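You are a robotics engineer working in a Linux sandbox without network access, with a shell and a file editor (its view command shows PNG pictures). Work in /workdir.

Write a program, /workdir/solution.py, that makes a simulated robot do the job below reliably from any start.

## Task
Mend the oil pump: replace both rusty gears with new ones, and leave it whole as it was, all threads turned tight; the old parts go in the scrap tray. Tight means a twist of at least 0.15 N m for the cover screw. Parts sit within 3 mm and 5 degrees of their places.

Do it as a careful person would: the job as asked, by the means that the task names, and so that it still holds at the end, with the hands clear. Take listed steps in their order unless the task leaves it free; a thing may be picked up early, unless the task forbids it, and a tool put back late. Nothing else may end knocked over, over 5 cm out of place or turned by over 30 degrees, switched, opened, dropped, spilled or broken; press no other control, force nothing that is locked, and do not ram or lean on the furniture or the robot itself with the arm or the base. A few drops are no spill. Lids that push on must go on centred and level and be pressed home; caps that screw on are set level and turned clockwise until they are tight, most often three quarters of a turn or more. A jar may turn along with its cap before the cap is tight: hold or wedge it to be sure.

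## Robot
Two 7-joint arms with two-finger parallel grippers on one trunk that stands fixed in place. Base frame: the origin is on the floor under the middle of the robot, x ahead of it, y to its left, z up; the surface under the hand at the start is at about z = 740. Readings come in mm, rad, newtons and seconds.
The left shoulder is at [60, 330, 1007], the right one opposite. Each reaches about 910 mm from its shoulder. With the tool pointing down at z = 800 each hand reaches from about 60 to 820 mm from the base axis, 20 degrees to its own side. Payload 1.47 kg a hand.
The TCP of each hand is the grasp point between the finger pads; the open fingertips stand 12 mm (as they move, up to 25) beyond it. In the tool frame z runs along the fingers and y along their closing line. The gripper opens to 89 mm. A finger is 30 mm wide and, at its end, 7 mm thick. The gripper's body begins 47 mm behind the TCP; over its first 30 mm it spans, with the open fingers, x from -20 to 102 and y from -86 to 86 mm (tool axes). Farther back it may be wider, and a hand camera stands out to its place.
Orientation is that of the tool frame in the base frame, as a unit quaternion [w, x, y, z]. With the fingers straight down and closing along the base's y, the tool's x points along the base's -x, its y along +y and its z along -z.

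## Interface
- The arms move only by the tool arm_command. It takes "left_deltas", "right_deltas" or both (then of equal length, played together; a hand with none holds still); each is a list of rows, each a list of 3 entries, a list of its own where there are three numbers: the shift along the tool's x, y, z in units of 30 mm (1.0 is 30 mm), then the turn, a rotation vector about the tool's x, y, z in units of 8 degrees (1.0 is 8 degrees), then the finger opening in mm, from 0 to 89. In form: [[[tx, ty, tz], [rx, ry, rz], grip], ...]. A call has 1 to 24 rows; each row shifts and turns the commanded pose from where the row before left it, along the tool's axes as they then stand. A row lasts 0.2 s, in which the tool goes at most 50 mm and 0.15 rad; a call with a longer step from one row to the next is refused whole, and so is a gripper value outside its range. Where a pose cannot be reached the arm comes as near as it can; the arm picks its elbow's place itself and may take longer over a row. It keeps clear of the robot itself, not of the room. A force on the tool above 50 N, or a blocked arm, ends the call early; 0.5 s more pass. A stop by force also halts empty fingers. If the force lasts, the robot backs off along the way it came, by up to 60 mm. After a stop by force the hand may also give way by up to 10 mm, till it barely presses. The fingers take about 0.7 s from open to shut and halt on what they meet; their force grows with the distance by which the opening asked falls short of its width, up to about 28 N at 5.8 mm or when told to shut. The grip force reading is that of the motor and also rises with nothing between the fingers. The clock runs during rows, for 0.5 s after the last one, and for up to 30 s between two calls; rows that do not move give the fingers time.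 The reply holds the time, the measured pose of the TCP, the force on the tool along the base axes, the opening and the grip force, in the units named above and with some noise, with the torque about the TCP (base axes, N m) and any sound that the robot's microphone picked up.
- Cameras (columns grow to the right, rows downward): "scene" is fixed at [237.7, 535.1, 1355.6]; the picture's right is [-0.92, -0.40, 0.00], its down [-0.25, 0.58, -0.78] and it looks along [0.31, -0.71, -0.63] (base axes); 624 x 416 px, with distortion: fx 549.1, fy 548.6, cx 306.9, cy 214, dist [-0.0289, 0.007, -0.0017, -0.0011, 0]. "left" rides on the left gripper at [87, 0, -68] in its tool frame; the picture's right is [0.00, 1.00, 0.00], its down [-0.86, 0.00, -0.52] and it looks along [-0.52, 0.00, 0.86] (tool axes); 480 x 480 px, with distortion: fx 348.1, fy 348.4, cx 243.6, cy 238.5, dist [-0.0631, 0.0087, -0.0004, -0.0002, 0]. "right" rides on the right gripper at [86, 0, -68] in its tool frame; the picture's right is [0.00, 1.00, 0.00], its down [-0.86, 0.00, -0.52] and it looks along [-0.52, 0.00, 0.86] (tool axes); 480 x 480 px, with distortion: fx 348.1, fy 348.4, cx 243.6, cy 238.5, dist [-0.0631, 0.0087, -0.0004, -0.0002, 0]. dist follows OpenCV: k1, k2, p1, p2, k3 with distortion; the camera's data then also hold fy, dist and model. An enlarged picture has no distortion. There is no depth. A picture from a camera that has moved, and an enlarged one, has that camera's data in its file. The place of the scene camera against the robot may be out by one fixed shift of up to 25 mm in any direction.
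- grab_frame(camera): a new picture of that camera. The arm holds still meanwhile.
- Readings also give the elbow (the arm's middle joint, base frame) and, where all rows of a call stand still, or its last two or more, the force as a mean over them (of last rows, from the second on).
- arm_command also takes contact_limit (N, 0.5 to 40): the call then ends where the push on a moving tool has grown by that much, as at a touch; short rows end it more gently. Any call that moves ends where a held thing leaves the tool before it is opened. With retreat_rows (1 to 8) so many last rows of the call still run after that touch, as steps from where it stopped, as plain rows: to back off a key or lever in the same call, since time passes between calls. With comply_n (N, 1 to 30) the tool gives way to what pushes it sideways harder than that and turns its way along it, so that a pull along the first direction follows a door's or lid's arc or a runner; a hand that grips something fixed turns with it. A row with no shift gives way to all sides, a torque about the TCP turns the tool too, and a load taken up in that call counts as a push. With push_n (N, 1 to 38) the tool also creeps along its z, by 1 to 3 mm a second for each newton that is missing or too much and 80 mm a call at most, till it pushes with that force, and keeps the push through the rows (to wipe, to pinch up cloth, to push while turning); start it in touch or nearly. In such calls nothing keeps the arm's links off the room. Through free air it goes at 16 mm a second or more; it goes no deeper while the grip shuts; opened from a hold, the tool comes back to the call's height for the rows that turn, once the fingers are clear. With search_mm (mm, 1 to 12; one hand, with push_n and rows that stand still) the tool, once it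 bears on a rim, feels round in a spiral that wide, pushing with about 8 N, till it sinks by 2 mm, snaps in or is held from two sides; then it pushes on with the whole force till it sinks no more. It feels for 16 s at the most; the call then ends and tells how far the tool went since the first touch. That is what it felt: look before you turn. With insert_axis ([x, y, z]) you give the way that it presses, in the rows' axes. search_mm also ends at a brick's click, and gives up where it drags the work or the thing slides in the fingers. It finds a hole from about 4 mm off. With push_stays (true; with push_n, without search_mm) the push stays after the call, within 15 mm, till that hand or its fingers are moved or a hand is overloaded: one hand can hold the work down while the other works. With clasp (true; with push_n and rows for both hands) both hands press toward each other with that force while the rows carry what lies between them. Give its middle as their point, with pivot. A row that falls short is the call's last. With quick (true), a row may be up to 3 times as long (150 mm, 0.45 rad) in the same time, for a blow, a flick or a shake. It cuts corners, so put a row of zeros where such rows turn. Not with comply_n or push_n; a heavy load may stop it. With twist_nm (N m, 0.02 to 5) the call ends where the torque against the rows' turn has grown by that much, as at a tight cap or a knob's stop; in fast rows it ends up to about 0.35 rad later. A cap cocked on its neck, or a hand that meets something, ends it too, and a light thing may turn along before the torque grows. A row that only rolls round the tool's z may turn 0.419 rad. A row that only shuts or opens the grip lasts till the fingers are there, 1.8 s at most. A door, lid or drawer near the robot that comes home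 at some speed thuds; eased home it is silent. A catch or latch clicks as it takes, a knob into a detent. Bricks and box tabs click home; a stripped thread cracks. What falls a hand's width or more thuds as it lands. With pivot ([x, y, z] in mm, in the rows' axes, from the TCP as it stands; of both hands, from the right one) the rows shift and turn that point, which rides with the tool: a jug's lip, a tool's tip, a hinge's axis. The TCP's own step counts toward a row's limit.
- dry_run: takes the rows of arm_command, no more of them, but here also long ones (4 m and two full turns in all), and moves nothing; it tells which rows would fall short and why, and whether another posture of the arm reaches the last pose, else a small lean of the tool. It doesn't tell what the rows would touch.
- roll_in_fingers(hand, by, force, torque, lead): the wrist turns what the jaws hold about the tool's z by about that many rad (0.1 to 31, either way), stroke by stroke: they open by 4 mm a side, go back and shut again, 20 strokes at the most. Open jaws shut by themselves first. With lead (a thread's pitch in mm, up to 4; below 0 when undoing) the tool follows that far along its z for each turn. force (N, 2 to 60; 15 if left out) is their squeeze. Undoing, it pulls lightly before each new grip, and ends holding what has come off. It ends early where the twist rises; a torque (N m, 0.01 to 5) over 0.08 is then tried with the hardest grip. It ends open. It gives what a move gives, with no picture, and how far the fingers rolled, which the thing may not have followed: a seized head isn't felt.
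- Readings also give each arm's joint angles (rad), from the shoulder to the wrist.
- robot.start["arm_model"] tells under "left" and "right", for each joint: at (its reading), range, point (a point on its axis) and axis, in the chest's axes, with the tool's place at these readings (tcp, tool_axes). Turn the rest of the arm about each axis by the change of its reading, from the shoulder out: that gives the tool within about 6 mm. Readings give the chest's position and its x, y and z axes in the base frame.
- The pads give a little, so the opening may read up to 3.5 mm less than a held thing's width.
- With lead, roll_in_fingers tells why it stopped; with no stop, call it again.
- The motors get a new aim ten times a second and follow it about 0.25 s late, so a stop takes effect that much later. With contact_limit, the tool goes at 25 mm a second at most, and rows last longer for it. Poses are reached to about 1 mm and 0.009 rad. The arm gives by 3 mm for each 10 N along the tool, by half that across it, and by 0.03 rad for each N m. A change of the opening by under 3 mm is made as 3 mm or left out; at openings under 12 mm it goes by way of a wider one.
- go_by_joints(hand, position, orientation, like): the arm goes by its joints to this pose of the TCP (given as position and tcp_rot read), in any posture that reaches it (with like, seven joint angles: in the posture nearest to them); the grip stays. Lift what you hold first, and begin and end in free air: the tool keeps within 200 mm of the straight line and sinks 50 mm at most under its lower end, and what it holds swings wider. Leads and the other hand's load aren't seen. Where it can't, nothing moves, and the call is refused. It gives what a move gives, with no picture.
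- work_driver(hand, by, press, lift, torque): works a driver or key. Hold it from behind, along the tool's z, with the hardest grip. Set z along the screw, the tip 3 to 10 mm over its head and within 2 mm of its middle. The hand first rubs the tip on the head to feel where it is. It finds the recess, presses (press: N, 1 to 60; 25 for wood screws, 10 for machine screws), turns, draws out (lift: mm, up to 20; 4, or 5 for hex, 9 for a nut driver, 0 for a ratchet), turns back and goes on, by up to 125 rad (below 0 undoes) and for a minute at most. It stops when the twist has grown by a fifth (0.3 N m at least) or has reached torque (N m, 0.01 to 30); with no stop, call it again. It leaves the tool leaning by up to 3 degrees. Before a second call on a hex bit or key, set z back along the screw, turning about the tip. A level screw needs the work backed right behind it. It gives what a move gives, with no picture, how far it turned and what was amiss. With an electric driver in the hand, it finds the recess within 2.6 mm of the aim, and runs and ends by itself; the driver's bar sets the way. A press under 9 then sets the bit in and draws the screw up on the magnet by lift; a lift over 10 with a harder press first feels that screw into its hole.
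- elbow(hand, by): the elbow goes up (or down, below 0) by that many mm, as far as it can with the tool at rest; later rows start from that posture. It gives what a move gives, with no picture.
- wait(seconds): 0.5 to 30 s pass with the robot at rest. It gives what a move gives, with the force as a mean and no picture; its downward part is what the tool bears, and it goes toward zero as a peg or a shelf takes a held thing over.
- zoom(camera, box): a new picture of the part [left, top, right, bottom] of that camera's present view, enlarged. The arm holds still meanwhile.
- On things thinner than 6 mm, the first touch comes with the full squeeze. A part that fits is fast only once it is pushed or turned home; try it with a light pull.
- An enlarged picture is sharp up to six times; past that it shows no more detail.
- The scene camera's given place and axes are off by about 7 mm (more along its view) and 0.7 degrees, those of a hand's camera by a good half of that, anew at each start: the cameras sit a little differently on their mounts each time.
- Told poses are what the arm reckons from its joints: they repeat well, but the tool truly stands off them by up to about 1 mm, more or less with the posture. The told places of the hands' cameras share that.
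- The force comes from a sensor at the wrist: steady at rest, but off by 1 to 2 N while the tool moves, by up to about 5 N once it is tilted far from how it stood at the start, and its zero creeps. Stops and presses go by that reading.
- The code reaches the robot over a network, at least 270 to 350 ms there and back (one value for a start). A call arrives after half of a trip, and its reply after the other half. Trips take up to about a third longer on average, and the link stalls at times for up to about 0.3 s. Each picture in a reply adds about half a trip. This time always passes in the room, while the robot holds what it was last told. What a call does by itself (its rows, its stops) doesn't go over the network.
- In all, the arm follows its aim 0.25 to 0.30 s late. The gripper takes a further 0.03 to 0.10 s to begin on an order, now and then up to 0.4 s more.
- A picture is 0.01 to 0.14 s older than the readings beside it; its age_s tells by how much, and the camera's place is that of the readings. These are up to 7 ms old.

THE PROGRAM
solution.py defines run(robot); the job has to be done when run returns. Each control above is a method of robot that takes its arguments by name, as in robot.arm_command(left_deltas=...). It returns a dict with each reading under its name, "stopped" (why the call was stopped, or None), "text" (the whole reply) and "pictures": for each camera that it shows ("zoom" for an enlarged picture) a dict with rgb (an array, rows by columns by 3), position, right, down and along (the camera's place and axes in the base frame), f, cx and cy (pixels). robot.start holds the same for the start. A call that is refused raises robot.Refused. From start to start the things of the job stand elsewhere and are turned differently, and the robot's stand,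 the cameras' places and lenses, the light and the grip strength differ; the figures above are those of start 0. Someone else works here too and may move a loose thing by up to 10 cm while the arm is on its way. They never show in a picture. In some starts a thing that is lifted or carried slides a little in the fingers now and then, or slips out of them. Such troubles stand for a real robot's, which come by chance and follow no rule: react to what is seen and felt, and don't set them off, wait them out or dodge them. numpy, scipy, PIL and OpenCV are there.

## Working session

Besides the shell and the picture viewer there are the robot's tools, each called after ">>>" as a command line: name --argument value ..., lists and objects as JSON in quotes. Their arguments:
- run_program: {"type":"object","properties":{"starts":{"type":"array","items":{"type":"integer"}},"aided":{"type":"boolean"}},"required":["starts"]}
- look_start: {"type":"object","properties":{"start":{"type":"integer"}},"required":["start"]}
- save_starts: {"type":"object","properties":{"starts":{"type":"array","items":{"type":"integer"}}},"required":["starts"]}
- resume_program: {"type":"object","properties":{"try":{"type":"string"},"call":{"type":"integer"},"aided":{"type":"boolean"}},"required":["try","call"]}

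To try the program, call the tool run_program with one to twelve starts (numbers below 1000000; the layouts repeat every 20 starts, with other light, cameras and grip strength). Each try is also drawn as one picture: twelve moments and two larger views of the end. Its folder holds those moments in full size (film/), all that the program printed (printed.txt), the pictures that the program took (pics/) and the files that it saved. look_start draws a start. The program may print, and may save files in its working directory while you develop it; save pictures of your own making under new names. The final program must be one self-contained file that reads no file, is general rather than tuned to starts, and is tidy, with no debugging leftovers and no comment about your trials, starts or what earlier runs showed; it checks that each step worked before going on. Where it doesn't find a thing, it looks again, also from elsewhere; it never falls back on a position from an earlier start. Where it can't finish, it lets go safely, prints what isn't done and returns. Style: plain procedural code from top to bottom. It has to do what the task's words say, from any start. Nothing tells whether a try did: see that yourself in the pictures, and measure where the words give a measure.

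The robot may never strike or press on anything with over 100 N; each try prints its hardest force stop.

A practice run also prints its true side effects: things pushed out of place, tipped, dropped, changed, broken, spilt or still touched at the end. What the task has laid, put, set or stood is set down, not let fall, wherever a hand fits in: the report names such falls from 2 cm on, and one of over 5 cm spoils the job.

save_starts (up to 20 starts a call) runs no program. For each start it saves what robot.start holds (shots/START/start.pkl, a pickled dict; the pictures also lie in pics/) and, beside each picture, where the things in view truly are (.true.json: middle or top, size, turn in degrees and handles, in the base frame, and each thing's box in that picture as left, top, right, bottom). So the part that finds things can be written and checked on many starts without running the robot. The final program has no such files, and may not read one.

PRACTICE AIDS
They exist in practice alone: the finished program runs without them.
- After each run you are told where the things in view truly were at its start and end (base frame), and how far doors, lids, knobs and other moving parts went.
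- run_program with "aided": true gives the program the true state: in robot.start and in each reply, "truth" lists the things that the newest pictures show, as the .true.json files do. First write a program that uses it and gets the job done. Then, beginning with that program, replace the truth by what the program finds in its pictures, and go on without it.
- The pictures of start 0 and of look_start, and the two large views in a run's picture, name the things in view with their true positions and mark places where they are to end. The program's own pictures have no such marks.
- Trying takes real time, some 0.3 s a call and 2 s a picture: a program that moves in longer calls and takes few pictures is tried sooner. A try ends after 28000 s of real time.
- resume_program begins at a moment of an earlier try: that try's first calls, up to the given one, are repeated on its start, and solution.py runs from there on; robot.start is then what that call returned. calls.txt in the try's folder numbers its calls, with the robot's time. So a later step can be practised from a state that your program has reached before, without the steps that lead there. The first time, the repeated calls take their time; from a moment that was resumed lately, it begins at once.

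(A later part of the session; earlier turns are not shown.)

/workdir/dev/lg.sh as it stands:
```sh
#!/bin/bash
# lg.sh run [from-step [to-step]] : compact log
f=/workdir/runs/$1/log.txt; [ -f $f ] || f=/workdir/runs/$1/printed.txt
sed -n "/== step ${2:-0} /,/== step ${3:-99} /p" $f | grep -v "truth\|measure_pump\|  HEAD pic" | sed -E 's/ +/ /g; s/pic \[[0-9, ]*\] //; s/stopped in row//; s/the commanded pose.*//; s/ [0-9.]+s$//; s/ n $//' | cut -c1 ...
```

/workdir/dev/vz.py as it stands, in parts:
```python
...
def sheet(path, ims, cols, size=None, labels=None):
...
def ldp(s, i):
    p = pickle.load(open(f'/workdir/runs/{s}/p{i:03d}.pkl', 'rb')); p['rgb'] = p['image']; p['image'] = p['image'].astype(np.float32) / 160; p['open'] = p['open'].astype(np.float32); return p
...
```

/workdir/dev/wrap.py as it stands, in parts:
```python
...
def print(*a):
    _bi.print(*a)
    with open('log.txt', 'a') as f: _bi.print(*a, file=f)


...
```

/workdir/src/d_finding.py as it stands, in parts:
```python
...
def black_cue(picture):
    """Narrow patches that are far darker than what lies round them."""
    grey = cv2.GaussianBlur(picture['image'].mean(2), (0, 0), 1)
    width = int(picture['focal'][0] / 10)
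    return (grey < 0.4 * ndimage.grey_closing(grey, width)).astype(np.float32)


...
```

```bash
cd /workdir && sed -n 381,600p src/f_handling.py; cat dev/vz.py dev/t_seat2.py dev/stub.py
```

```text
def holding_at(pose):
    """The tool pose that puts the held thing at this pose."""
    return compose(pose, inverse(state['hold']))


def let_go():
    name, state['held'] = state['held'], None
    things[name] = compose(tool(), state['hold'])
    set_opening(state['release'])


def standing_at(point, rotation):
    """The pose with this rotation of the tool in which the held thing rests on the point."""
    thing = point, rotation @ state['hold'][1]
    return holding_at(raised(thing, point[2] - corners_of(BODIES[kind_of(state['held'])], thing)[:, 2].min()))


def rest_on(goal):
    """Lowers the held thing until it is felt to stand, and only then lets go."""
    move(raised(goal, 9))
    touched = move(raised(goal, -6), 2.5, contact_limit=3)
    if not touched or tool()[0][2] > goal[0][2] + 7:
        move(raised(goal, 40))
        state['failed'].append(goal)
        raise Mishap(f"the {state['held']} did not come to rest at the height of its place")
    let_go()


def free_spots(hands):
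    """A choice of bare places round the pump that the hand in use and one of these can reach."""
    spots = things['pump'][0] + box(range(-176, 100, 14), range(-238, 250, 14), [3])
    spots = np.array([spot for spot in spots if reaching(spot, hands) and reaching(spot, [state['hand']])])
    space = np.min([distances(BULKS[kind_of(name)], pose, spots) for name, pose in things.items()], axis=0)
    stretch = np.min([np.linalg.norm((spots - SHOULDERS[hand])[:, :2], axis=1) for hand in hands], axis=0)
    score = space.clip(0, 100) - 0.2 * (stretch - 600).clip(0) - 0.08 * np.linalg.norm(spots - tool()[0], axis=1)
    chosen = []
    for spot in spots[np.argsort(-score)[:150]]:
        if all(length(spot - other) > 25 for other in chosen):
            chosen.append(spot)
    return [at_height(spot, TABLE) for spot in chosen[:24]]


def handy(pose, hands):
    """Whether the held thing, resting at this pose, could be taken upright by one of these hands or be tipped further."""
    name, state['held'] = state['held'], None
    things[name] = pose
    groups = upright_grips(name)
    choice = choose_grip(name, hands, groups) if groups else righting_grip(name, hands)
    state['held'] = name
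    del things[name]
    return choice is not None


def resting_goal(hands):
    """The tool pose for setting the held thing down, a gear as upright as the wrist allows."""
    spots, end_to_end = free_spots(hands), abs(state['hold'][1][1, 2]) > 0.7
    for pitches in [[0]] if end_to_end else [pitches_for(state['hold'], rest) for rest in RESTS[kind_of(state['held'])]]:
        goals = [standing_at(spot, hand_pose(spot, yaw, pitch)[1]) for spot in spots for yaw in range(0, 360, 30) for pitch in pitches]
        scored = [(ease(state['hand'], raised(goal, 1), state['release']), goal) for goal in goals]
        scored = [(outlying(goal[0]) / 8 - score, goal) for score, goal in scored if score is not None]
        for _, goal in sorted(scored, key=lambda entry: entry[0])[:40]:
            if handy(compose(goal, state['hold']), hands):
                return goal
    raise Mishap(f"there is no room to set the {state['held']} down")


def easiest_yaw(goal, yaws, holder):
    """The yaw for which goal(yaw), a tool pose with the held thing in this holder, is handiest, or None."""
    scores = {yaw: ease(state['hand'], raised(goal(yaw), 10), state['release'], [holder]) for yaw in yaws}
    return max((yaw for yaw in yaws if scores[yaw] is not None), key=scores.get, default=None)


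def put_key_in(yaws):
    """Stands the held key in its block at the handiest of these yaws; tells whether the hand can do so."""
    def goal(yaw):
        return holding_at(flat_pose(*things['key block'][0][:2], TABLE + KEY_DEPTH, yaw))

    yaw = easiest_yaw(goal, yaws, 'key block')
    if yaw is None:
        return False
    travel(raised(goal(yaw), 50))
    picture = look(np.vstack([corners_of(KEY_BLOCK, things['key block']), corners_of(KEY, compose(tool(), state['hold']))]))
    measure_hold(picture)
    confirm('key block', picture)
    press_home(goal(yaw), 7, 4, 5 * held_upright())
    let_go()
    things['key'] = flat_pose(*things['key block'][0][:2], TABLE + KEY_DEPTH, yaw)
    return True


def set_down(hands):
    """Puts the held thing on a free spot within reach of these hands, or the key in its block."""
    name = state['held']
    if name == 'key' and put_key_in([state['key yaw'] + yaw for yaw in range(0, 360, 180 if held_upright() else 15)]):
        return
    goal = resting_goal(hands)
    spot = at_height(compose(goal, state['hold'])[0], TABLE)
    travel(raised(goal, 30))
    measure_hold(look(corners_of(BODIES[kind_of(name)], compose(tool(), state['hold']))))
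    rest_on(standing_at(spot, goal[1]))
    if name in SEATS:
        things[name] = flat_pose(*things[name][0][:2], TABLE, yaw_of(things[name]))
    elif name != 'key' and not inspect(name, spot, 16):
        state['astray'].add(name)
        raise Mishap(f'the {name} did not stay where it was put')


def take_anyhow(name, hands):
    """Takes a thing by the most useful grip that has room; if none has, drags it clear instead."""
    choice = choose_grip(name, HANDS, upright_grips(name))
    if name not in fitted:
        choice = choice or righting_grip(name, hands) or choose_grip(name, HANDS, other_grips(name))
    if choice or name in fitted:
        take(name, choice)
    else:
        drag_clear(name)


def stand(name, hands):
    """Regrasps a thing until it rests upright where one of these hands can take it; gives that grip."""
    for _ in range(8):
        if state['held']:
            set_down(hands if state['held'] == name else [state['hand']])
        choice = choose_grip(name, hands, upright_grips(name))
        if choice:
            return choice
        take_anyhow(name, hands)
    raise Mishap(f'the {name} will not stand upright')


def held_upright():
    """Whether the hand has its load in the grip by which it can be fitted."""
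    width = {'gear': 12, 'key': 16}.get(kind_of(state['held']), 54)
    return bool(state['hold'][1][2, 2] < -0.98 and abs(state['width'] - width) < 5)


def fetch(name, hands):
    """Ends with the thing held upright in one of these hands."""
    if state['held'] != name or state['hand'] not in hands or not held_upright():
        take(name, stand(name, hands))


def roll_rows(degrees, step=24):
    """Rows that turn the tool anticlockwise, seen from above."""
    count = int(np.ceil(abs(degrees) / step))
    return [row(rotation=(0, 0, -degrees / count)) for _ in range(count)]


def wriggle_rows(depth, twist):
    """Rows that go down while twisting to and fro, which eases a part past its chamfer."""
    down = [row((0, 0, depth / 2))]
    return roll_rows(twist) + roll_rows(-2 * twist) + down + roll_rows(2 * twist) + roll_rows(-twist) + down


def press_home(goal, slack, force, twist):
    """Lowers the tool until it bears; where the held thing has landed on a rim, wriggles it, then tries close by."""
    def lower(target):
        move(raised(target, goal[0][2] - 8 - target[0][2]), 2.5, contact_limit=force)
        return tool()[0][2] < goal[0][2] + slack

    for shift in [(0, 0), *circle(1 + 0.4 * (state['tries'] % 3), corners=6)]:
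        target = nudged(raised(goal, tool()[0][2] - goal[0][2] + (4 if any(shift) else -3)), shift)
        move(target)
        if lower(target):
            return
        play([row((0, 0, 2))] + wriggle_rows(1.6, twist) + [row((0, 0, -3))])
        if lower(tool()):
            return
    move(raised(tool(), 30), 10)
    raise Mishap(f"the {state['held']} does not go in")
import pickle, sys, glob, json, time
for f in sorted(glob.glob('/workdir/src/[a-d]_*.py')): exec(open(f).read())
def load(path, corr=None):
    d = pickle.load(open(path if path.endswith('.pkl') else path + '.pkl', 'rb'))
    if 'image' in d: return d
    rgb = d['rgb']; im = rgb.astype(np.float32)
    A = np.array([d['right'], d['down'], d['along']], float).T; u, _, vt = np.linalg.svd(A)
    op = np.ones(rgb.shape[:2], np.float32); op[:2] = op[-2:] = 0; op[:, :2] = op[:, -2:] = 0
    p = dict(rgb=rgb, image=im / 160, camera=(np.array(d['position'], float), u @ vt), focal=np.array([d['f'], d.get('fy', d['f'])]), centre=np.array([d['cx'], d['cy']]), dist=d.get('dist', [0] * 5), open=op, truth=d.get('truth'), tcp=d.get('tcp'))
    return p if corr is None else corrected(p, corr)
def tru(p, name): return [t for t in p['truth'] if t['name'] == name and 'centre' in t]
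def ortho(p, centre, half, step):
    return sample(p['rgb'], to_pixels(p, ground(np.array(centre, float), half, step)))
def overlay(p, items, k=2, col=(0, 255, 0)):
    im = cv2.resize(p['rgb'], None, fx=k, fy=k, interpolation=cv2.INTER_CUBIC)
    for body, pose in items:
        i = seen_edges(body, pose, p['camera'][0])
        a, b = [(to_pixels(p, placed(pose, body['points'][i] + s * body['steps'][i])) + 0.5) * k - 0.5 for s in (-0.25, 0.25)]
        for q, r in zip(a, b): cv2.line(im, tuple(int(x) for x in q * 16), tuple(int(x) for x in r * 16), col, 1, cv2.LINE_AA, 4)
    return im
def sheet(path, ims, cols, size=None, labels=None):
    size = size or ims[0].shape[1]
    h = int(size * ims[0].shape[0] / ims[0].shape[1])
    out = np.zeros((h * ((len(ims) - 1) // cols + 1), size * cols, 3), np.uint8)
    for i, im in enumerate(ims):
        if im.dtype != np.uint8: im = (np.clip(im, 0, 1) * 255).astype(np.uint8)
        if im.ndim == 2: im = np.dstack([im] * 3)
        t = cv2.resize(im, (size, h), interpolation=cv2.INTER_AREA if im.shape[1] > size else cv2.INTER_CUBIC).copy()
        if labels: cv2.putText(t, str(labels[i]), (3, 14), 0, 0.45, (255, 255, 0), 1)
        out[i // cols * h:(i // cols + 1) * h, i % cols * size:(i % cols + 1) * size] = t
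    cv2.imwrite(path, out[..., ::-1])
def gridded(p, centre, half, step, every=5):
    im = ortho(p, centre, half, step).copy(); n = im.shape[0]; c = n // 2
    for k in range(-int(half // every), int(half // every) + 1):
        x = int(round(c + k * every / step))
        if 0 <= x < n:
            col = (255, 0, 0) if k == 0 else (0, 255, 255) if k % 2 == 0 else (0, 120, 120)
            im[x, ::4] = col; im[::4, x] = col
    return im
def dimfit(build, q, free, sets, spacing, reaches, verbose=True):
    """sets: list of dict(arrange, spreads, n). joint fit of dims"""
    for reach in reaches:
        sol = build(q); B = shape(sol, spacing)
        # sample -> vertex weights
        V = np.vstack(sol); W = []; base = 0
        for corners in sol:
            hull = ConvexHull(corners)
            for face, others in enumerate(hull.neighbors):
                for k, other in enumerate(others):
                    if other < face or hull.equations[face, :3] @ hull.equations[other, :3] > 0.9999: continue
                    ia, ib = np.delete(hull.simplices[face], k); c = int(np.ceil(length(corners[ib] - corners[ia]) / spacing))
                    W += [(base + ia, base + ib, (i + .5) / c) for i in range(c)]
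            base += len(corners)
        W = np.array(W); ia, ib, fr = W[:, 0].astype(int), W[:, 1].astype(int), W[:, 2:]
        D = []
        for k in free:
            dV = (np.vstack(build(dict(q, **{k: q[k] + 0.01}))) - V) / 0.01; D.append(dV[ia] * (1 - fr) + dV[ib] * fr)
        H = np.eye(len(free)) * 2.0; g = np.zeros(len(free)); shares = []
        for S in sets:
            n0 = S['n']; ar = S['arrange']
            n, sh = fit(B, lambda n: ar(n + n0), S['spreads'], [reach] * 2); S['n'] = n = n + n0; shares.append(sh)
            pose, pics = ar(n); Jl, Jd, r = [], [], []
            alt = [ar(n + 0.01 * e) for e in np.eye(len(n))]
            for j, p in enumerate(pics):
                t = trace_edges(B, pose, p, reach); idx = seen_edges(B, pose, p['camera'][0])
                f = lambda p, pose, pts: ((to_pixels(p, placed(pose, pts)) - t['pixels']) * t['normals']).sum(1)
                m = f(p, pose, t['points']); w = np.sqrt(t['weights'] / (1 + (m / max(t['grain'], .35 * reach)) ** 2))
                Jl.append(np.array([(f(a[1][j], a[0], t['points']) - m) / 0.01 * w for a in alt]).T)
                Jd.append(np.array([(f(p, pose, t['points'] + 0.01 * d[idx]) - m) / 0.01 * w for d in D]).T); r.append(m * w)
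            Jl, Jd, r = np.vstack(Jl), np.vstack(Jd), np.concatenate(r)
            A = np.linalg.inv(Jl.T @ Jl + np.diag(0.25 / np.array(S['spreads']) ** 2))
            H += Jd.T @ Jd - Jd.T @ Jl @ A @ Jl.T @ Jd; g += Jd.T @ r - Jd.T @ Jl @ A @ Jl.T @ r
        st = -np.linalg.solve(H, g)
        for k, d in zip(free, st): q[k] += d
        if verbose: print(reach, 'share %.3f' % np.mean(shares), {k: round(float(q[k]), 2) for k in free})
    return q
import os
CAL = pickle.load(open('/workdir/dev/cal2.pkl', 'rb')) if os.path.exists('/workdir/dev/cal2.pkl') else {}
MNT = {}
def rundir(s): return glob.glob(f'/workdir/runs/01[45]_start{s}/')[0]
def mount(s, h):
    if (s, h) not in MNT:
        ps = [load(rundir(s) + f'cal{h}_{i}') for i in range(3)]
        A = np.vstack([np.c_[p['tcp'][1], np.eye(3)] for p in ps]); y = np.concatenate([p['camera'][0] - p['tcp'][0] for p in ps])
        x = np.linalg.lstsq(np.vstack([A, [0, 0, 0, 0, 0, 1]]), np.r_[y, 0], rcond=None)[0]
        MNT[s, h] = (x[:3], Rotation.from_matrix([p['tcp'][1].T @ p['camera'][1] for p in ps]).mean().as_matrix()), x[3:]
    return MNT[s, h]
def ld(s, name, h='right', cal=True):
    p = load(rundir(s) + name)
    try: m, b = mount(s, h)
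    except Exception: return p
    p['camera'] = (p['camera'][0] - b, p['camera'][1]); R = p['camera'][1] @ m[1].T
    p['tool'] = (p['camera'][0] - R @ m[0], R)
    return corrected(p, CAL[s, h][0]) if cal and (s, h) in CAL else p
STARTS = (24, 25, 26, 27, 28, 29, 30, 31, 32, 33, 35)
np.set_printoptions(suppress=True, linewidth=200)
def ldp(s, i):
    p = pickle.load(open(f'/workdir/runs/{s}/p{i:03d}.pkl', 'rb')); p['rgb'] = p['image']; p['image'] = p['image'].astype(np.float32) / 160; p['open'] = p['open'].astype(np.float32); return p
np.set_printoptions(suppress=True, precision=2, linewidth=200)
import sys; sys.path.insert(0,'/workdir/dev')
from vz import *
import re, glob
for f in sorted(glob.glob("/workdir/src/[e-g]_*.py")): exec(open(f).read())
def go(run, ids, name):
    ps = [ldp(run, i) for i in ids]; p = ps[0]
    things.clear(); things.update(p['things']); fitted.clear(); fitted.update(p['fitted'])
    state.update(held=p['held'], hold=p['hold'], astray={name})
    pics = [among_things(q, name) for q in ps]
    print(run, ids, list(fitted), [(round(s, 2), relative(things['pump'], q)[0].round(1)) for s, q in match_empty_seats(pics)],
      [(t['name'], t['centre'], t['tilt']) for t in p['truth'] or [] if 'centre' in t and 'gear' in t['name'] and length(np.array(t['centre']) - things['pump'][0]) < 90])
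go('044_start130', [39, 40], 'old gear 1'); go('044_start130', [51, 52], 'old gear 1')
for f in sorted(glob.glob('/workdir/runs/0[34]*/log.txt')):
    L = open(f).read()
    for a, b, x, y, z in re.findall(r'match_tumbled gear GEAR pic \[(\d+), (\d+)\] share 0\.[5-9]\d \[([-\d.]+), ([-\d.]+), ([-\d.]+)\]', L):
        if float(z) > 780:
            run = f.split('/')[-2]
            try:
                p = ldp(run, int(a))
            except Exception as e: print(run, e); continue
            for name in [n for n in p['things'] if kind_of(n) == 'gear' and n not in p['fitted']]:
                if length((p['things'][name][0] - p['things']['pump'][0])[:2]) < 90 : go(run, [int(a), int(b)], name); print('      tumbled at', x, y, z); break
# kinematic stub: tests planning and flow on the 20 layouts without pictures
import sys, glob, time, pickle, types
sys.path.insert(0, '/workdir/dev'); from lay import lay
exec(''.join(open(f).read() for f in sorted(glob.glob('/workdir/src/*.py'))))
np.set_printoptions(suppress=True, precision=1)
class Refused(Exception): pass
class Stub:
    Refused = Refused
    def __init__(s, n):
        s.start = pickle.load(open(f'/workdir/shots/{n}/start.pkl', 'rb')); s.t = 0; s.calls = 0; s.minroom = []
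        s.pose = {h: (np.array(s.start[h + '_position']), Rotation.from_quat(np.roll(s.start[h + '_tcp_rot'], -1)).as_matrix()) for h in HANDS}
        s.j7 = {h: s.start[h + '_joint angles'][6] for h in HANDS}; s.w = {h: 89 for h in HANDS}; s.obj = 0
    def reply(s, stopped=None):
        r = dict(time_s=s.t, stopped=stopped, text=''); s.calls += 1; s.t += 0.85
        for h in HANDS:
            r[h + '_position'] = s.pose[h][0].tolist(); r[h + '_tcp_rot'] = np.roll(Rotation.from_matrix(s.pose[h][1]).as_quat(), 1).tolist()
            r[h + '_width'] = s.w[h]; r[h + '_joint angles'] = [0] * 6 + [s.j7[h]]; r[h + '_wrist_torque'] = [0, 0, 0]; r[h + '_ft_force'] = [0, 0, 0]
        return r
    def wait(s, seconds): return s.reply()
    def elbow(s, **k): return s.reply()
    def arm_command(s, left_deltas=None, right_deltas=None, **k):
        h = 'left' if left_deltas else 'right'; rows = left_deltas or right_deltas
        assert 1 <= len(rows) <= 24
        for t, w, g in rows:
            t, w = np.array(t) * 30, np.array(w) * 8
            assert length(t) <= 50, t
            assert length(w) <= (24 if length(t) + length(w[:2]) == 0 else 8.59), w
            r0 = arm_state(h, s.pose[h])[1]
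            s.pose[h] = compose(s.pose[h], (t, spin(w))); s.t += max(0.2, length(t) / 25 if 'contact_limit' in k else 0)
            spare, r1 = arm_state(h, s.pose[h]); s.j7[h] += OUTWARD[h] * np.radians(wrap(r1 - r0))
            if spare < 0: print('   !! reach', spare, s.pose[h][0])
            if abs(s.j7[h]) > 3.4: print('   !! j7', s.j7[h], r1)
            s.w[h] = max(g, s.obj) if g == 0 else g
        return s.reply()
def look(points=None): state['robot'].t += 1.2
measure_pump = measure_hold = confirm = lambda *a: None
def resting_gear(point, tilt, yaw): return on_bench(GEAR, (point, turn('z', yaw) @ turn('y', tilt) @ turn('z', 18)))
def inspect(name, point, reach=0):
    [0 for _ in go_over(point, 132)]
    p = things[name]; t = min(RESTS['gear'], key=lambda r: abs(r - tilt_of(p)))
    things[name] = resting_gear(at_height(p[0], TABLE), t, heading(p[1][:, 2])); return True
def seek(name): state['astray'].discard(name); print('   dragged', name)
_take = take
def take(name, choice):
    if choice:
        state['robot'].obj = choice[3]
        if V: print('   take', name, choice[0], 'tilt %.0f' % tilt_of(things[name]), 'open', choice[2], 'lean %.0f' % (180 - tilt_of(choice[1])), 'room %.1f' % room(moving_bulks(choice[1], choice[2]), (name, 'pump') if name in fitted else (name,)), 'spare %.0f' % arm_state(choice[0], choice[1])[0])
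    _take(name, choice)
def rest_on(goal):
    move(goal)
    if V: print('   put', state['held'], np.round((goal[0] - things['pump'][0])[:2]), 'lean %.0f' % (180 - tilt_of(goal)), 'room %.1f' % room(moving_bulks(goal, state['release'])), 'tilt %.0f' % tilt_of(compose(goal, state['hold'])))
    let_go()
def press_home(goal, *a): move(goal)
def settle(body, pose, *a): return 1, pose
def seated_gear(p, side): return 1, flat_pose(0, 0, 0, 0)
def undo_screw(side):
    fetch('key', [state['worker']])
    top = pump_point(side * SCREW_SPAN, 94); rotation = rolled_pose(state['hand'], top, 60)[1]
    travel((top + 18 * UP - rotation @ state['hold'][0], rotation))
    if V: print('   screw spare %.1f' % arm_state(state['hand'], tool())[0])
tighten_screw = undo_screw
def feel_height(): use(state['worker'])
def calibrate(worker): use(state['worker'] if worker else next(hand for hand in HANDS if hand != state['worker']))
def discover(name, pics, m): return 1, W[name]
def find_things(): things.update({k: v for k, v in W.items() if 'new' not in k}); state['key yaw'] = yaw_of(things['key'])
def find_new_gear(name): things[name] = W[name]; inspect(name, W[name][0])
V = int(sys.argv[1]); rng = np.random.default_rng(int(sys.argv[2]))
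for n in map(int, sys.argv[3:] or range(20)):
    L = lay(n); W = {}; g = 0; rng = np.random.default_rng(100 * int(sys.argv[2]) + n)
    for t in L:
        nm = {'pump cover': 'pump', 'hex key': 'key', 'key block': 'key block', 'gear block': 'gear block', 'scrap tray': 'tray'}.get(t['name'])
        if nm: W[nm] = flat_pose(*t['centre'][:2], TABLE + KEY_DEPTH * (nm == 'key'), t['yaw'])
        if t['name'] == 'new gear': g += 1; W['new gear %d' % g] = resting_gear(np.array([*t['centre'][:2], TABLE]), min(RESTS['gear'], key=lambda r: abs(r - t['tilt'])), rng.uniform(0, 360))
    W.setdefault('tray', flat_pose(W['pump'][0][0] - 50, W['pump'][0][1] + 190, TABLE, -80))
    W['leaflet'] = flat_pose(W['pump'][0][0] + 178, W['pump'][0][1] - 125, TABLE, 0)
    t0 = time.time(); r = Stub(n); print('layout', n, end=' ' if not V else '\n'); run(r); print('     sim %.0f calls %d cpu %.0f' % (r.t, r.calls, time.time() - t0))
```

```bash
cd /workdir && cat src/g_job.py
```

```text
# ---------------------------------------------------------------- the job

OLD_GEARS = {-1: 'old gear 1', 1: 'old gear 2'}
NEW_GEARS = ('new gear 1', 'new gear 2')
STROKE, TIGHT = 240, 0.3


def begin(robot):
    start = robot.start
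    things.clear()
    fitted.clear()
    state.update(robot=robot, reply=start, at_rest=True, hand='left', opening=89, held=None, width=0, astray=set(), searches=0,
                 corrections={hand: np.zeros(6) for hand in HANDS}, overview=[], found={})
    state['height error'] = {hand: 0 for hand in HANDS}
    state['mounts'] = {hand: relative(tool(hand), (start['pictures'][hand]['position'], axes_of(start['pictures'][hand])))
                       for hand in HANDS}
    state['lenses'] = {hand: lens_of(start['pictures'][hand]) for hand in HANDS}
    state['first looks'] = [picture_from(hand, start['pictures'][hand]) for hand in HANDS]


def find_pump():
    """The cameras do not agree well yet, so each picture is matched by itself."""
    pictures = state['first looks']
    if state['tries']:
        use(HANDS[state['tries'] % 2])
        outward = OUTWARD[state['hand']]
        travel(rolled_pose(state['hand'], np.array([330 + 30 * state['tries'], 40 * state['tries'] * outward, 1090]), 30 * outward), 89)
        pictures = [look()]
    guesses = [discover('pump', [picture], (500, 0)) for picture in pictures]
    guesses = [pose for share, pose in guesses if share > 0.55]
    if not guesses:
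        raise Mishap('the pump is not to be seen')
    pose = max(guesses, key=lambda pose: sum(match(PUMP_SHUT, [pose], [picture], 25, 2.5)[0] for picture in pictures))
    fitted.update(SEATS)
    fitted.update({name: flat_pose(side * SEAT_SPAN, 0, GEAR_SEAT, 0) for side, name in OLD_GEARS.items()})
    place_pump((at_height(pose[0], TABLE), pose[1]))
    state['worker'] = max(HANDS, key=lambda hand: arm_state(hand, hand_pose(pose[0], 0))[0])
    if not state['tries']:
        state.update(hand=state['worker'], opening=89)


def calibrate(worker):
    """Measures how a hand's camera really sits, from views of the pump with the wrist rolled differently."""
    hand = state['worker'] if worker else next(hand for hand in HANDS if hand != state['worker'])
    use(hand)
    state['corrections'][hand] = np.zeros(6)
    middle, pictures = pump_point(0, 50), []
    for back, height, roll, half in ((40, 240, 50, 95), (0, 165, 290, 110), (0, 165, 170, 110), (0, 165, 50, 110)):
        pose = rolled_pose(hand, at_height(middle, TABLE + height + 12 * state['tries']) - [back, 0, 0], roll * OUTWARD[hand])
        travel(within_reach(hand, pose, 18), 89)
        pictures.append(look(around(middle, half)))
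    share, correction, pose = camera_error(PUMP_SHUT, things['pump'], pictures)
    if share < 0.5:
        raise Mishap(f'the views of the pump by the {hand} camera do not agree')
    state['corrections'][hand] = correction
    place_pump(pose)
    view_bench()


def feel_height():
    """Touches the top of the cover with the working hand, since the thin plate leaves little room for an error in height."""
    hand = state['worker']
    use(hand)
    due = rolled_pose(hand, pump_point(0, BOSS_TOP + fingertip(0)), 50 * OUTWARD[hand])
    travel(raised(due, 30), 0)
    move(raised(due, 9))
    come_to_rest()
    touched = move(raised(due, -8), 2.5, contact_limit=3)
    error = due[0][2] - tool()[0][2]
    move(raised(due, 30))
    if not touched or abs(error) > 6:
        raise Mishap('the top of the cover is not felt where it should be')
    state['height error'][hand] += error


def view_bench():
    """Two pictures from high up of the side of the bench that lies before the hand in use."""
    hand = state['hand']
    aside = (130 if hand == 'left' else -200) * (1, 0.3, 1.6)[state['tries'] // 2 % 3]
    for back in (0, 150):
        pose = rolled_pose(hand, at_height(things['pump'][0] + [-back, aside, 0], TABLE + 350), 25 * OUTWARD[hand])
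        travel(within_reach(hand, pose, 25), 89)
        state['overview'].append(look())


def find_things():
    if state['tries']:
        use(HANDS[state['tries'] % 2])
        view_bench()
    for name in ('tray', 'gear block', 'key block', 'leaflet'):
        if name not in things:
            pictures = [apart_from(picture, things) for picture in state['overview']]
            share, pose = discover(name, pictures, things['pump'][0] - [120, 0, 0])
            if share > (0.55 if name == 'leaflet' else 0.42):
                things[name] = at_height(pose[0], TABLE), pose[1]
    if 'key block' in things and 'key' not in things and not match_key(showing(state['overview'], things['key block'][0] + 85 * UP)):
        del things['key block']
    needed = ('tray', 'key') + ('gear block', 'leaflet') * (state['tries'] < 2)
    missing = [name for name in needed if name not in things]
    if missing:
        raise Mishap(f"the {' and the '.join(missing)} cannot be seen")
    state['key yaw'] = yaw_of(things['key'])


def find_new_gear(name):
    if state['tries']:
        use(HANDS[state['tries'] % 2])
        view_bench()
    pictures = [apart_from(picture, things, 4) for picture in state['overview'][-4:]]
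    grid = ground(things['pump'][0] + [-40, -60, 22], 260 + 25 * state['tries'], 2)
    for point in likely_places(pictures, metal_cue, grid, 18, 4):
        if inspect(name, point, 16):
            return
    raise Mishap(f'the {name} is not to be seen')


def stand_new_gear(name):
    stand(name, [state['worker']])


def socket_turn(top, picture):
    """The direction of the corners of a screw's socket, from the dark and light round its far rim."""
    ring = np.c_[circle(3.1, corners=120), np.full(120, -0.6)]
    shade = np.log(sample(picture['image'], to_pixels(picture, top + ring[:, None]))[:, 0].mean(1) + 0.02)
    away = at_height(top - picture['camera'][0], 0)
    weights = (ring @ away / length(away) + 1).clip(0)
    darkness = ndimage.uniform_filter1d(shade, 20, mode='wrap') - shade
    return np.degrees(np.angle(weights * darkness @ (ring[:, 0] + 1j * ring[:, 1]) ** 6)) / 6


def match_head(side, picture):
    """Share of edges met and pose, for the head of a screw at whatever height it stands."""
    heads = [flat_pose(*pump_point(side * SCREW_SPAN, HEAD_TOP + rise), 0) for rise in range(0, 15, 2)]
    return best_of(settle(HEAD, head, [past_load(picture)], (1.5, 1, 0.6, 0.4), (0.15, 0.15, 1, 5)) for head in heads)


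def sight_screw(side, roll):
    """Measures the key and a screw from just above; gives how far the screw is out and the tool's pose with the key in it."""
    if state['held'] == 'key' and (length(state['hold'][0][:2]) > 2.5 or not 60 < state['hold'][0][2] < 82):
        stow_key()
    fetch('key', [state['worker']])
    home = pump_point(side * SCREW_SPAN, HEAD_TOP)
    rotation = rolled_pose(state['hand'], home, roll)[1]
    travel((home + 29 * UP - rotation @ state['hold'][0], rotation))
    whole = look(np.vstack([around(home, 35), corners_of(KEY, compose(tool(), state['hold']))]))
    close = look(around(home + 14 * UP, 20))
    measure_hold(whole, close)
    measure_pump(whole)
    home = pump_point(side * SCREW_SPAN, HEAD_TOP)
    share, head = match_head(side, close)
    if share < 0.5:
        raise Mishap('the head of the screw is not to be seen')
    rotation = turn('z', wrap(socket_turn(head[0], close) - heading(rotation @ state['hold'][1][:, 0]), 60)) @ rotation
    return head[0][2] - home[2], (head[0] - SOCKET_DEPTH * UP - rotation @ state['hold'][0], rotation)


def twist_felt():
    """The torque with which the screw resists a clockwise turn."""
    return float(reading('wrist_torque')[2]) - state['torque zero']


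def set_key_in(goal):
    """Aims a little toward the shoulder, since the arm gives outward when it presses."""
    state['torque zero'] = float(reading('wrist_torque')[2])
    inward = SHOULDERS[state['hand']][:2] - goal[0][:2]
    press_home(nudged(goal, 0.3 * inward / length(inward)), 1.8, 8, 8)
    state['seat'] = tool()[0][2]


def unwind():
    """Turns the tool until the key is slack in the socket."""
    for _ in range(8):
        if abs(twist_felt()) > 0.06:
            play(roll_rows(1.5 * np.sign(twist_felt()) + 22 * twist_felt()))


def next_bite(stroke):
    """After a stroke, draws the key out, turns it back and sets it in again; tells whether it went to the due depth."""
    unwind()
    shortfall = 0.3 * (4 - reading('ft_force')[2])
    play([row((0, 0, -10)), row()] + roll_rows(-stroke) + [row(), row(), row((0, 0, 4)), row((0, 0, 3.6 + shortfall))]
         + wriggle_rows(2.4, 10))
    state['seat'] += PITCH * stroke / 360
    return tool()[0][2] < state['seat'] + 1.5


def draw_key_out():
    """A key that sticks in the socket is worked loose, not torn out."""
    height = tool()[0][2] + 15
    for _ in range(8):
        unwind()
        if not move(raised(tool(), height - tool()[0][2]), contact_limit=12):
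            return
        if reading('ft_force')[2] < -5:
            play([row((0, 0, 2))] + roll_rows(6) + roll_rows(-6))
    raise Mishap('the key sticks in the screw')


def turn_out(degrees, inward):
    """One stroke of undoing; tells whether it went through.

    A screw that has only just caught in its thread will not turn back, so near that end a stroke begins with a short turn inward."""
    if inward:
        play(roll_rows(-inward) + [row()])
    return not play(roll_rows(inward + degrees), twist_nm=0.5)


def undo_screw(side):
    """Turns a screw out and leaves it standing in the cover; the thread's end is passed within the last stroke."""
    turned_through = False
    for _ in range(10):
        rise, goal = sight_screw(side, 75)
        if turned_through and rise > THREAD_LENGTH - 1.3:
            return
        set_key_in(goal)
        degrees = 60 * round((THREAD_LENGTH - rise) / PITCH * 6 - 1)
        strokes = [min(STROKE, degrees - done) for done in range(0, degrees, STROKE)]
        inward = 30 * (rise > THREAD_LENGTH - 1.5)
        turned_through = all(turn_out(stroke, inward) and next_bite(stroke) for stroke in strokes) and turn_out(STROKE, 30)
        draw_key_out()
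    raise Mishap('the screw does not come out')


def snug():
    """Turns on in small steps; tells whether the twist got high enough before the wrist's end."""
    for _ in range(30):
        if twist_felt() < TIGHT and arm_state(state['hand'], tool())[1] > 15:
            play(roll_rows(-3 - 20 * (TIGHT - twist_felt())))
    return twist_felt() >= TIGHT


def tighten_screw(side):
    """Runs a screw in until its twist is well above the least asked, and sees that its head is down."""
    tight = False
    for _ in range(8):
        rise, goal = sight_screw(side, 300)
        if tight and rise > 2:
            undo_screw(side)
            raise Mishap('the screw binds before it is home')
        if tight:
            return
        set_key_in(goal)
        for _ in range(13):
            if play(roll_rows(-STROKE, 12), twist_nm=0.12) or twist_felt() > 0.12:
                tight = snug()
                break
            if not next_bite(-STROKE):
                break
        draw_key_out()
    raise Mishap('the screw does not go down')


def take_key():
    fetch('key', [state['worker']])


def stow_key():
    take_key()
    if not (put_key_in([state['key yaw']]) or put_key_in([state['key yaw'] + 180])):
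        raise Mishap('there is no room to put the key back')


def lay_aside(name):
    fetch(name, [state['worker']])
    set_down([state['worker']])


def take_cover_off():
    if state['tries'] in (2, 4) and 'cover' in fitted:
        for side in SIDES:
            undo_screw(side)
    lay_aside('cover')


def note_old_gears():
    """Looks how the old gears mesh, so that the new ones can be set the same way."""
    yaw = yaw_of(things['pump'])
    travel(easiest([state['hand']], [hand_pose(pump_point(0, 130), yaw + half) for half in (0, 180)], 40)[1], 40)
    picture = look(around(pump_point(0, HOUSING_TOP), 55))
    measure_pump(picture)
    share, pose = seated_gear([picture], -1)
    if share < 0.3:
        raise Mishap('the old gears are not to be seen')
    state['mesh'] = yaw_of(relative(things['pump'], pose))


def scrap(name):
    if in_tray(name):
        return
    fetch(name, reaching(things['tray'][0]) or HANDS)

    def goal():
        spots = [placed(things['tray'], [x, y, 4]) for x, y in mirrored((25, 18))]
        poses = [standing_at(spot, hand_pose(spot, yaw)[1]) for spot in spots for yaw in range(0, 360, 30)]
        choice = easiest([state['hand']], poses, state['release'], ['tray'])
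        if not choice:
            raise Mishap('there is no room in the tray')
        return choice[1]

    planned, tray = goal(), things['tray']
    travel(raised(planned, 45))
    picture = look()
    measure_hold(picture)
    confirm('tray', picture)
    spot = placed(things['tray'], at_height(local(tray, compose(planned, state['hold'])[0]), 4))
    rest_on(standing_at(spot, planned[1]))


def put_in(name, seats, hover):
    """Sets the held part into the pump at the handiest of these seats and checks that it sits."""
    def goal(seat):
        return holding_at(compose(things['pump'], seat))

    roll = arm_state(state['hand'], tool())[1]
    seat = min(seats, key=lambda seat: abs(wrap(yaw_of(goal(seat)) - yaw_of(things['pump']), 180))
               + abs(arm_state(state['hand'], goal(seat))[1] - roll) / 100)
    travel(raised(goal(seat), hover))
    picture = look(around(pump_point(0, HOUSING_TOP + 15), 62))
    measure_hold(picture)
    measure_pump(picture)
    press_home(goal(seat), 3.5, 8, 8 if kind_of(name) == 'gear' else 2)
    let_go()
    fitted[name] = seat
    move(raised(tool(), 45), 20)
    picture = look(around(pump_point(0, HOUSING_TOP + 10), 58))
    measure_pump(picture)
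    body = GEAR_SEATED if kind_of(name) == 'gear' else BODIES[name]
    share, pose = settle(body, things[name], [picture], (4, 2.5, 1.5, 0.8, 0.5), (0.7, 0.7, 5, 3, 1, 1))
    if share < 0.3 or not sits(relative(things['pump'], pose), seat):
        del fitted[name]
        state['astray'].add(name)
        raise Mishap(f'the {name} does not sit as it should')
    fitted[name] = relative(things['pump'], pose)


def fit_gear(name):
    """The second gear is set with its teeth in the gaps of the first."""
    others = [fitted[other] for other in NEW_GEARS if other != name and other in fitted]
    side = -np.sign(others[0][0][0]) if others else -1
    phase = 18 - yaw_of(others[0]) if others else state['mesh']
    seats = [flat_pose(side * SEAT_SPAN, 0, GEAR_SEAT, phase + 36 * tooth) for tooth in range(10)]
    if name not in fitted or not sits(fitted[name], flat_pose(np.sign(fitted[name][0][0]) * SEAT_SPAN, 0, GEAR_SEAT, 0)):
        fetch(name, reaching(pump_point(side * SEAT_SPAN, 0)))
        put_in(name, seats, 42)


def fit_lid(name):
    if name not in fitted:
        fetch(name, [state['worker']])
        put_in(name, [SEATS[name]], 30)


def screw_stands(side):
    """Looks whether a screw stands in this hole of the cover."""
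    home = pump_point(side * SCREW_SPAN, HEAD_TOP)
    use(state['worker'])
    travel(rolled_pose(state['hand'], home + 90 * UP, 75), 40)
    measure_pump(look(around(home, 55)))
    return match_head(side, look(around(home + 8 * UP, 20)))[0] > 0.4


def put_screw_in(side):
    """Lowers the held screw into its hole as far as the fingers allow and lets go; tells whether the hand can do so."""
    def goal(yaw):
        return holding_at(flat_pose(*pump_point(side * SCREW_SPAN, COVER_TOP + 9), yaw))

    yaws = [yaw for yaw in range(0, 360, 15) if gap((hand_bulk(state['release']), goal(yaw)), (COVER, things['cover'])) > 2]
    yaw = easiest_yaw(goal, yaws, 'cover') if comes_upright(state['hold']) else None
    if yaw is None:
        return False
    travel(raised(goal(yaw), 40))
    measure_hold(look(corners_of(SCREW, compose(tool(), state['hold']))))
    measure_pump(look(corners_of(COVER, things['cover'])))
    press_home(goal(yaw), 5, 3, 0)
    let_go()
    del things['screw']
    return True


def return_screw(side):
    """If the cover has had a fall, a screw may have jumped out; it is sought and regrasped until it can be stood in its hole."""
    for _ in range(12):
        if state['held']:
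            if not put_screw_in(side):
                set_down([state['worker']])
        elif 'screw' in things:
            take_anyhow('screw', [state['worker']])
        elif 'cover' not in state['found'] or screw_stands(side):
            return
        else:
            things['screw'] = on_bench(SCREW, state['found']['cover'])
            state['astray'].add('screw')
            seek('screw')
    raise Mishap('the screw will not go back into its hole')


def attempt(step, *arguments):
    """Runs a step until it has worked; before each try it finds whatever has gone astray."""
    state['failed'] = []
    for tries in range(9):
        state['tries'] = tries
        try:
            if state['astray']:
                find_strays()
            step(*arguments)
            return True
        except (Mishap, state['robot'].Refused) as mishap:
            print(f'Setback: {mishap}.')
    return False


def clear_hands():
    """Puts down what a hand still holds, if need be just as it is held, and moves the hand aside."""
    if state['held'] and state['tries'] > 1:
        goal = standing_at(free_spots([state['hand']])[state['tries'] - 2], tool()[1])
        travel(raised(goal, 30))
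        rest_on(goal)
    if state['held']:
        set_down([state['hand']])
    park()


def run(robot):
    begin(robot)
    steps = [('find the pump', find_pump),
             ("check the helping hand's camera", calibrate, False),
             ("feel the working hand's height", feel_height),
             ("check the working hand's camera", calibrate, True),
             ('find the tray and the key', find_things)]
    for name in NEW_GEARS:
        steps += [(f'find {name}', find_new_gear, name)]
    for name in NEW_GEARS:
        steps += [(f'stand {name} upright', stand_new_gear, name)]
    steps += [('take the key', take_key),
              ('undo the first screw', undo_screw, -1),
              ('undo the second screw', undo_screw, 1),
              ('put the key back', stow_key),
              ('take the cover off', take_cover_off),
              ('take the wear plate off', lay_aside, 'plate'),
              ('look at the old gears', note_old_gears),
              ('put the first old gear in the tray', scrap, OLD_GEARS[-1]),
              ('put the second old gear in the tray', scrap, OLD_GEARS[1]),
              ('fit the first new gear', fit_gear, NEW_GEARS[0]),
              ('fit the second new gear', fit_gear, NEW_GEARS[1]),
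              ('fit the wear plate', fit_lid, 'plate'),
              ('fit the cover', fit_lid, 'cover'),
              ('see the first screw into its hole', return_screw, -1),
              ('see the second screw into its hole', return_screw, 1),
              ('take the key again', take_key),
              ('tighten the first screw', tighten_screw, -1),
              ('tighten the second screw', tighten_screw, 1),
              ('put the key away', stow_key)]
    undone, stuck = [], False
    for title, step, *arguments in steps:
        if stuck or not attempt(step, *arguments):
            undone.append(title)
            only_scrap_lost = step is scrap and state['astray'] == set(arguments)
            stuck = stuck or not only_scrap_lost
            while state['astray']:
                del things[state['astray'].pop()]
    attempt(clear_hands)
    print('Not done: ' + '; '.join(undone) + '.' if undone else 'The pump is mended.')
```

```bash
cd /workdir && W=200 bash dev/lg.sh 048_start141 2>/dev/null | tail -75 | cut -c1-220; cat > dev/t_screw.py <<'E'
import sys; sys.path.insert(0,'/workdir/dev')
from vz import *
import glob
for f in sorted(glob.glob("/workdir/src/[e-g]_*.py")): exec(open(f).read())
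ims=[]; lab=[]
for i in range(64,72):
    try: p = ldp('048_start141', i)
    except Exception as e: print(i, e); continue
    ims += [p['rgb'], black_cue(p)*p['open']]; lab += [i,i]
    print(i, p['focal'], [(t['name'], t['centre'], t['yaw'], t['tilt']) for t in p['truth'] if 'centre' in t and ('screw' in t['name'] or 'cover' in t['name'])])
sheet('/workdir/v/a.png', ims, 4, 400, lab)
E
python3 dev/t_screw.py
```

```text
 559.7 #244 == step 16 scrap ('old gear 1',) real 881
 569.8 #250 take old gear 1 by left opening 28 w 11.9 lean 0 hold [ 0.1 0. 35.9]
 574.5 #253 measure_hold GEAR share 0.52 [599.3, 315.7, 812.9] yaw -60.5 tilt 0.4 n [-0.04, 0.03, 0.37, -0.11, 0.26, 0.34]
 574.5 #253 measure_loose tray TRAY share 0.54 [588.6, 287.2, 738.9] yaw -74.7 tilt 0.0 n
 581.1 #256 rest_on at [599. 316. 805.] dz -0.3 lean 0
 581.1 #256 == step 17 scrap ('old gear 2',) real 909
 592.1 #262 take old gear 2 by left opening 28 w 11.9 lean 0 hold [ 0.2 -0. 35.6]
 596.4 #265 measure_hold GEAR share 0.39 [578.1, 258.6, 811.7] yaw -92.8 tilt 0.8 n [-0.92, -0.44, 0.98, 0.31, 0.14, 3.28]
 596.4 #265 measure_loose tray TRAY share 0.52 [588.5, 287.5, 738.7] yaw -74.7 tilt 0.0 n
 603.1 #268 rest_on at [578. 259. 805.] dz -0.2 lean 0
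 603.1 #268 == step 18 fit_gear ('new gear 1',) real 937
 608.0 #271 measure_loose new gear 1 GEAR share 0.63 [515.9, 70.1, 764.9] yaw 114.9 tilt 0.2 n
 614.6 #274 take new gear 1 by left opening 28 w 11.9 lean 0 hold [ 0.4 0. 35.8]
 620.5 #278 measure_hold GEAR share 0.70 [599.9, 95.0, 830.4] yaw 162.0 tilt 0.2 n [-0.2, 0.04, -0.02, -0.26, -0.06, 0.05]
 627.6 #280 press_home new gear 1 calls 2 off [ 0.4 -0.3 -0.6] tip [ 0.3 -0.2 -0.6] lean 0.4 F [ 0. -0.2 0.5]
 632.1 #284 put_in new gear 1 GEAR_SEATED share 0.86 [599.9, 94.6, 788.7] yaw 162.1 tilt 0.2 n
 632.1 #284 == step 19 fit_gear ('new gear 2',) real 977
 636.0 #287 measure_loose new gear 2 GEAR share 0.80 [480.1, 179.0, 764.4] yaw 102.2 tilt 0.2 n
 642.9 #290 take new gear 2 by left opening 28 w 11.9 lean 0 hold [-0.2 0. 36. ]
 647.5 #293 measure_hold GEAR share 0.70 [600.7, 65.8, 830.5] yaw 108.0 tilt 0.1 n [-0.19, 0.19, 0.04, -0.04, 0.1, 0.14]
 654.4 #295 press_home new gear 2 calls 2 off [ 0.5 -0.3 -0.6] tip [ 0.5 -0.3 -0.6] lean 0.7 F [ 0. -0.3 -0.2]
 658.7 #299 put_in new gear 2 GEAR_SEATED share 0.86 [600.4, 64.4, 788.8] yaw 104.3 tilt 0.2 n
 658.7 #299 == step 20 fit_lid ('plate',) real 1016
 664.7 #303 measure_loose plate PLATE share 0.69 [425.3, 108.8, 739.4] yaw -150.0 tilt 0.0 n
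 671.7 #306 take plate by left opening 70 w 53.9 lean 0 hold [-0.4 -0. 23.6]
 677.1 #308 STOP  13 (left hand): the held thing left the tool; 
Setback: the plate has left the fingers.
 698.5 #321 match_resting plate PLATE share 0.01 [580.7, 84.6, 740.0] yaw 118.0 tilt 0.0 n
 698.5 #321 match_tumbled plate PLATE share 0.86 [599.7, 80.0, 796.2] yaw -91.2 tilt 0.3 n
 698.5 #321 note_place plate [599.7, 80.0, 796.2] yaw -91.2 tilt 0.3 fitted True
 698.5 #321 == step 21 fit_lid ('cover',) real 1238
 733.0 #324 measure_loose cover COVER share 0.67 [452.4, 303.9, 739.5] yaw -30.1 tilt 0.0 n
 740.4 #327 take cover by left opening 70 w 53.9 lean 0 hold [-0.2 -0. 26.2]
 743.4 #328 SOUND heard: thud
 743.4 #328 STOP  10 (left hand): the held thing left the tool; 
Setback: the cover has left the fingers.
 753.8 #334 measure_loose tray TRAY share 0.61 [588.7, 286.8, 739.8] yaw -74.6 tilt 0.0 n
 764.0 #340 match_resting cover COVER share 0.54 [531.8, 190.0, 745.6] yaw 120.1 tilt 0.0 n
 764.0 #340 match_tumbled cover COVER share 0.79 [531.6, 188.2, 747.5] yaw 118.1 tilt 7.6 n
 764.0 #340 note_place cover [531.6, 188.2, 747.5] yaw -61.9 tilt 7.6 fitted False
 797.9 #343 measure_loose cover COVER share 0.73 [531.9, 188.5, 747.0] yaw -61.8 tilt 7.6 n
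 805.4 #346 take cover by left opening 64 w 53.9 lean 8 hold [-23.9 -0. 26.4]
 810.0 #349 measure_hold COVER share 0.71 [601.0, 81.3, 830.4] yaw -89.7 tilt 0.8 n [-0.73, -0.2, 0.88, -0.73, -0.34, 0.28]
 815.8 #351 press_home cover calls 2 off [ 0.6 0.1 -1.3] tip [ 0.4 0.3 -1.1] lean 0.6 F [ 0.2 0.6 -1.7]
 820.2 #355 put_in cover COVER share 0.75 [599.9, 79.8, 801.8] yaw -89.7 tilt 0.8 n
 820.2 #355 == step 22 take_key () real 1524
 825.2 #358 measure_loose key KEY share 0.87 [453.1, -98.7, 745.7] yaw -95.9 tilt 0.0 n
 832.9 #362 INJECT lift key 26
 835.8 #363 take key by left opening 40 w 15.7 lean 0 hold [-0.3 -0. 69.3]
 835.8 #363 == step 23 tighten_screw (-1,) real 1541
 844.5 #368 measure_hold KEY share 0.73 [598.3, 125.4, 829.6] yaw 99.2 tilt 1.0 n [0.46, -0.1, 26.39, 0.6, 0.25, -0.09]
Setback: the head of the screw is not to be seen.
 856.9 #372 measure_hold KEY share 0.82 [452.4, -98.9, 795.8] yaw -96.1 tilt 0.1 n [-0.05, 0.02, 0.1, 0.03, -0.07, -0.15]
 856.9 #372 measure_loose key block KEY_BLOCK share 0.80 [454.8, -97.0, 739.3] yaw -96.2 tilt 0.0 n
 863.9 #374 press_home key calls 2 off [-0.2 0.3 0.2] tip [-0.7 -0.1 0.2] lean 0.7 F [ 0.2 -0.1 0.7]
 868.6 #378 measure_loose key KEY share 0.86 [453.9, -97.3, 745.8] yaw -96.1 tilt 0.0 n
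 876.0 #381 take key by left opening 40 w 15.7 lean 0 hold [ 0.4 0. 70. ]
 884.6 #386 measure_hold KEY share 0.63 [599.9, 124.5, 855.7] yaw 99.3 tilt 0.1 n [0.14, 0.27, -0.52, -0.02, -0.02, 0.18]
Setback: the head of the screw is not to be seen.
 888.6 #390 measure_hold KEY share 0.63 [599.8, 124.5, 855.7] yaw 99.3 tilt 0.1 n [0.01, -0.02, -0.02, 0.01, 0.03, -0.04]
Setback: the head of the screw is not to be seen.
 892.7 #394 measure_hold KEY share 0.64 [599.9, 125.3, 855.7] yaw 98.8 tilt 0.7 n [0.03, -0.01, -0.05, 0.02, -0.0, 0.01]
Setback: the head of the screw is not to be seen.
 896.7 #398 measure_hold KEY share 0.63 [599.6, 123.1, 855.4] yaw 99.3 tilt 0.1 n [-0.0, 0.02, 0.06, 0.03, -0.04, 0.02]
Setback: the head of the screw is not to be seen.
 900.8 #402 measure_hold KEY share 0.63 [599.6, 124.5, 856.2] yaw 99.3 tilt 0.1 n [0.0, 0.0, -0.02, 0.03, 0.02, 0.04]
Setback: the head of the screw is not to be seen.
 904.8 #406 measure_hold KEY share 0.65 [599.9, 124.7, 856.1] yaw 98.8 tilt 0.4 n [-0.04, -0.03, 0.02, 0.01, -0.0, -0.03]
Setback: the head of the screw is not to be seen.
 908.9 #410 measure_hold KEY share 0.63 [600.0, 124.1, 855.8] yaw 99.3 tilt 0.6 n [0.01, -0.0, -0.02, 0.01, 0.0, -0.01]
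Setback: the head of the screw is not to be seen.
 913.0 #414 measure_hold KEY share 0.63 [599.3, 124.1, 855.6] yaw 99.3 tilt 0.1 n [0.01, 0.01, 0.01, 0.0, 0.02, -0.0]
Setback: the head of the screw is not to be seen.
HALT
 913.0 #414 END real 1668
64 [453.9 453.9] [('pump cover', [452.0, 304.0, 755.0], -30.0, 0), ('cover screw', [413.0, 327.0, 760.0], 136.0, 0), ('cover screw', [490.0, 282.0, 760.0], 152.0, 0)]
65 [613.6 613.6] [('pump cover', [452.0, 304.0, 755.0], -30.0, 0), ('cover screw', [413.0, 327.0, 760.0], 136.0, 0), ('cover screw', [490.0, 282.0, 760.0], 152.0, 0)]
66 [348.1 348.4] [('pump cover', [532.0, 190.0, 762.0], -62.0, 8), ('cover screw', [491.0, 247.0, 745.0], -76.0, 84), ('cover screw', [420.0, 245.0, 745.0], 72.0, 84)]
67 [348.1 348.4] [('pump cover', [532.0, 190.0, 762.0], -62.0, 8), ('cover screw', [491.0, 247.0, 745.0], -76.0, 84), ('cover screw', [420.0, 245.0, 745.0], 72.0, 84)]
68 [464.6 464.6] [('pump cover', [532.0, 190.0, 762.0], -62.0, 8), ('cover screw', [491.0, 247.0, 745.0], -76.0, 84), ('cover screw', [420.0, 245.0, 745.0], 72.0, 84)]
69 [451.1 451.1] [('pump cover', [532.0, 190.0, 762.0], -62.0, 8), ('cover screw', [491.0, 247.0, 745.0], -76.0, 84), ('cover screw', [420.0, 245.0, 745.0], 72.0, 84)]
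70 [702.2 702.2] [('pump cover', [532.0, 190.0, 762.0], -62.0, 8), ('cover screw', [491.0, 247.0, 745.0], -76.0, 84), ('cover screw', [420.0, 245.0, 745.0], 72.0, 84)]
71 [573.5 573.5] [('pump cover', [601.0, 80.0, 846.0], -90.0, 1), ('cover screw', [491.0, 247.0, 745.0], -76.0, 84), ('cover screw', [420.0, 245.0, 745.0], 72.0, 84)]
```

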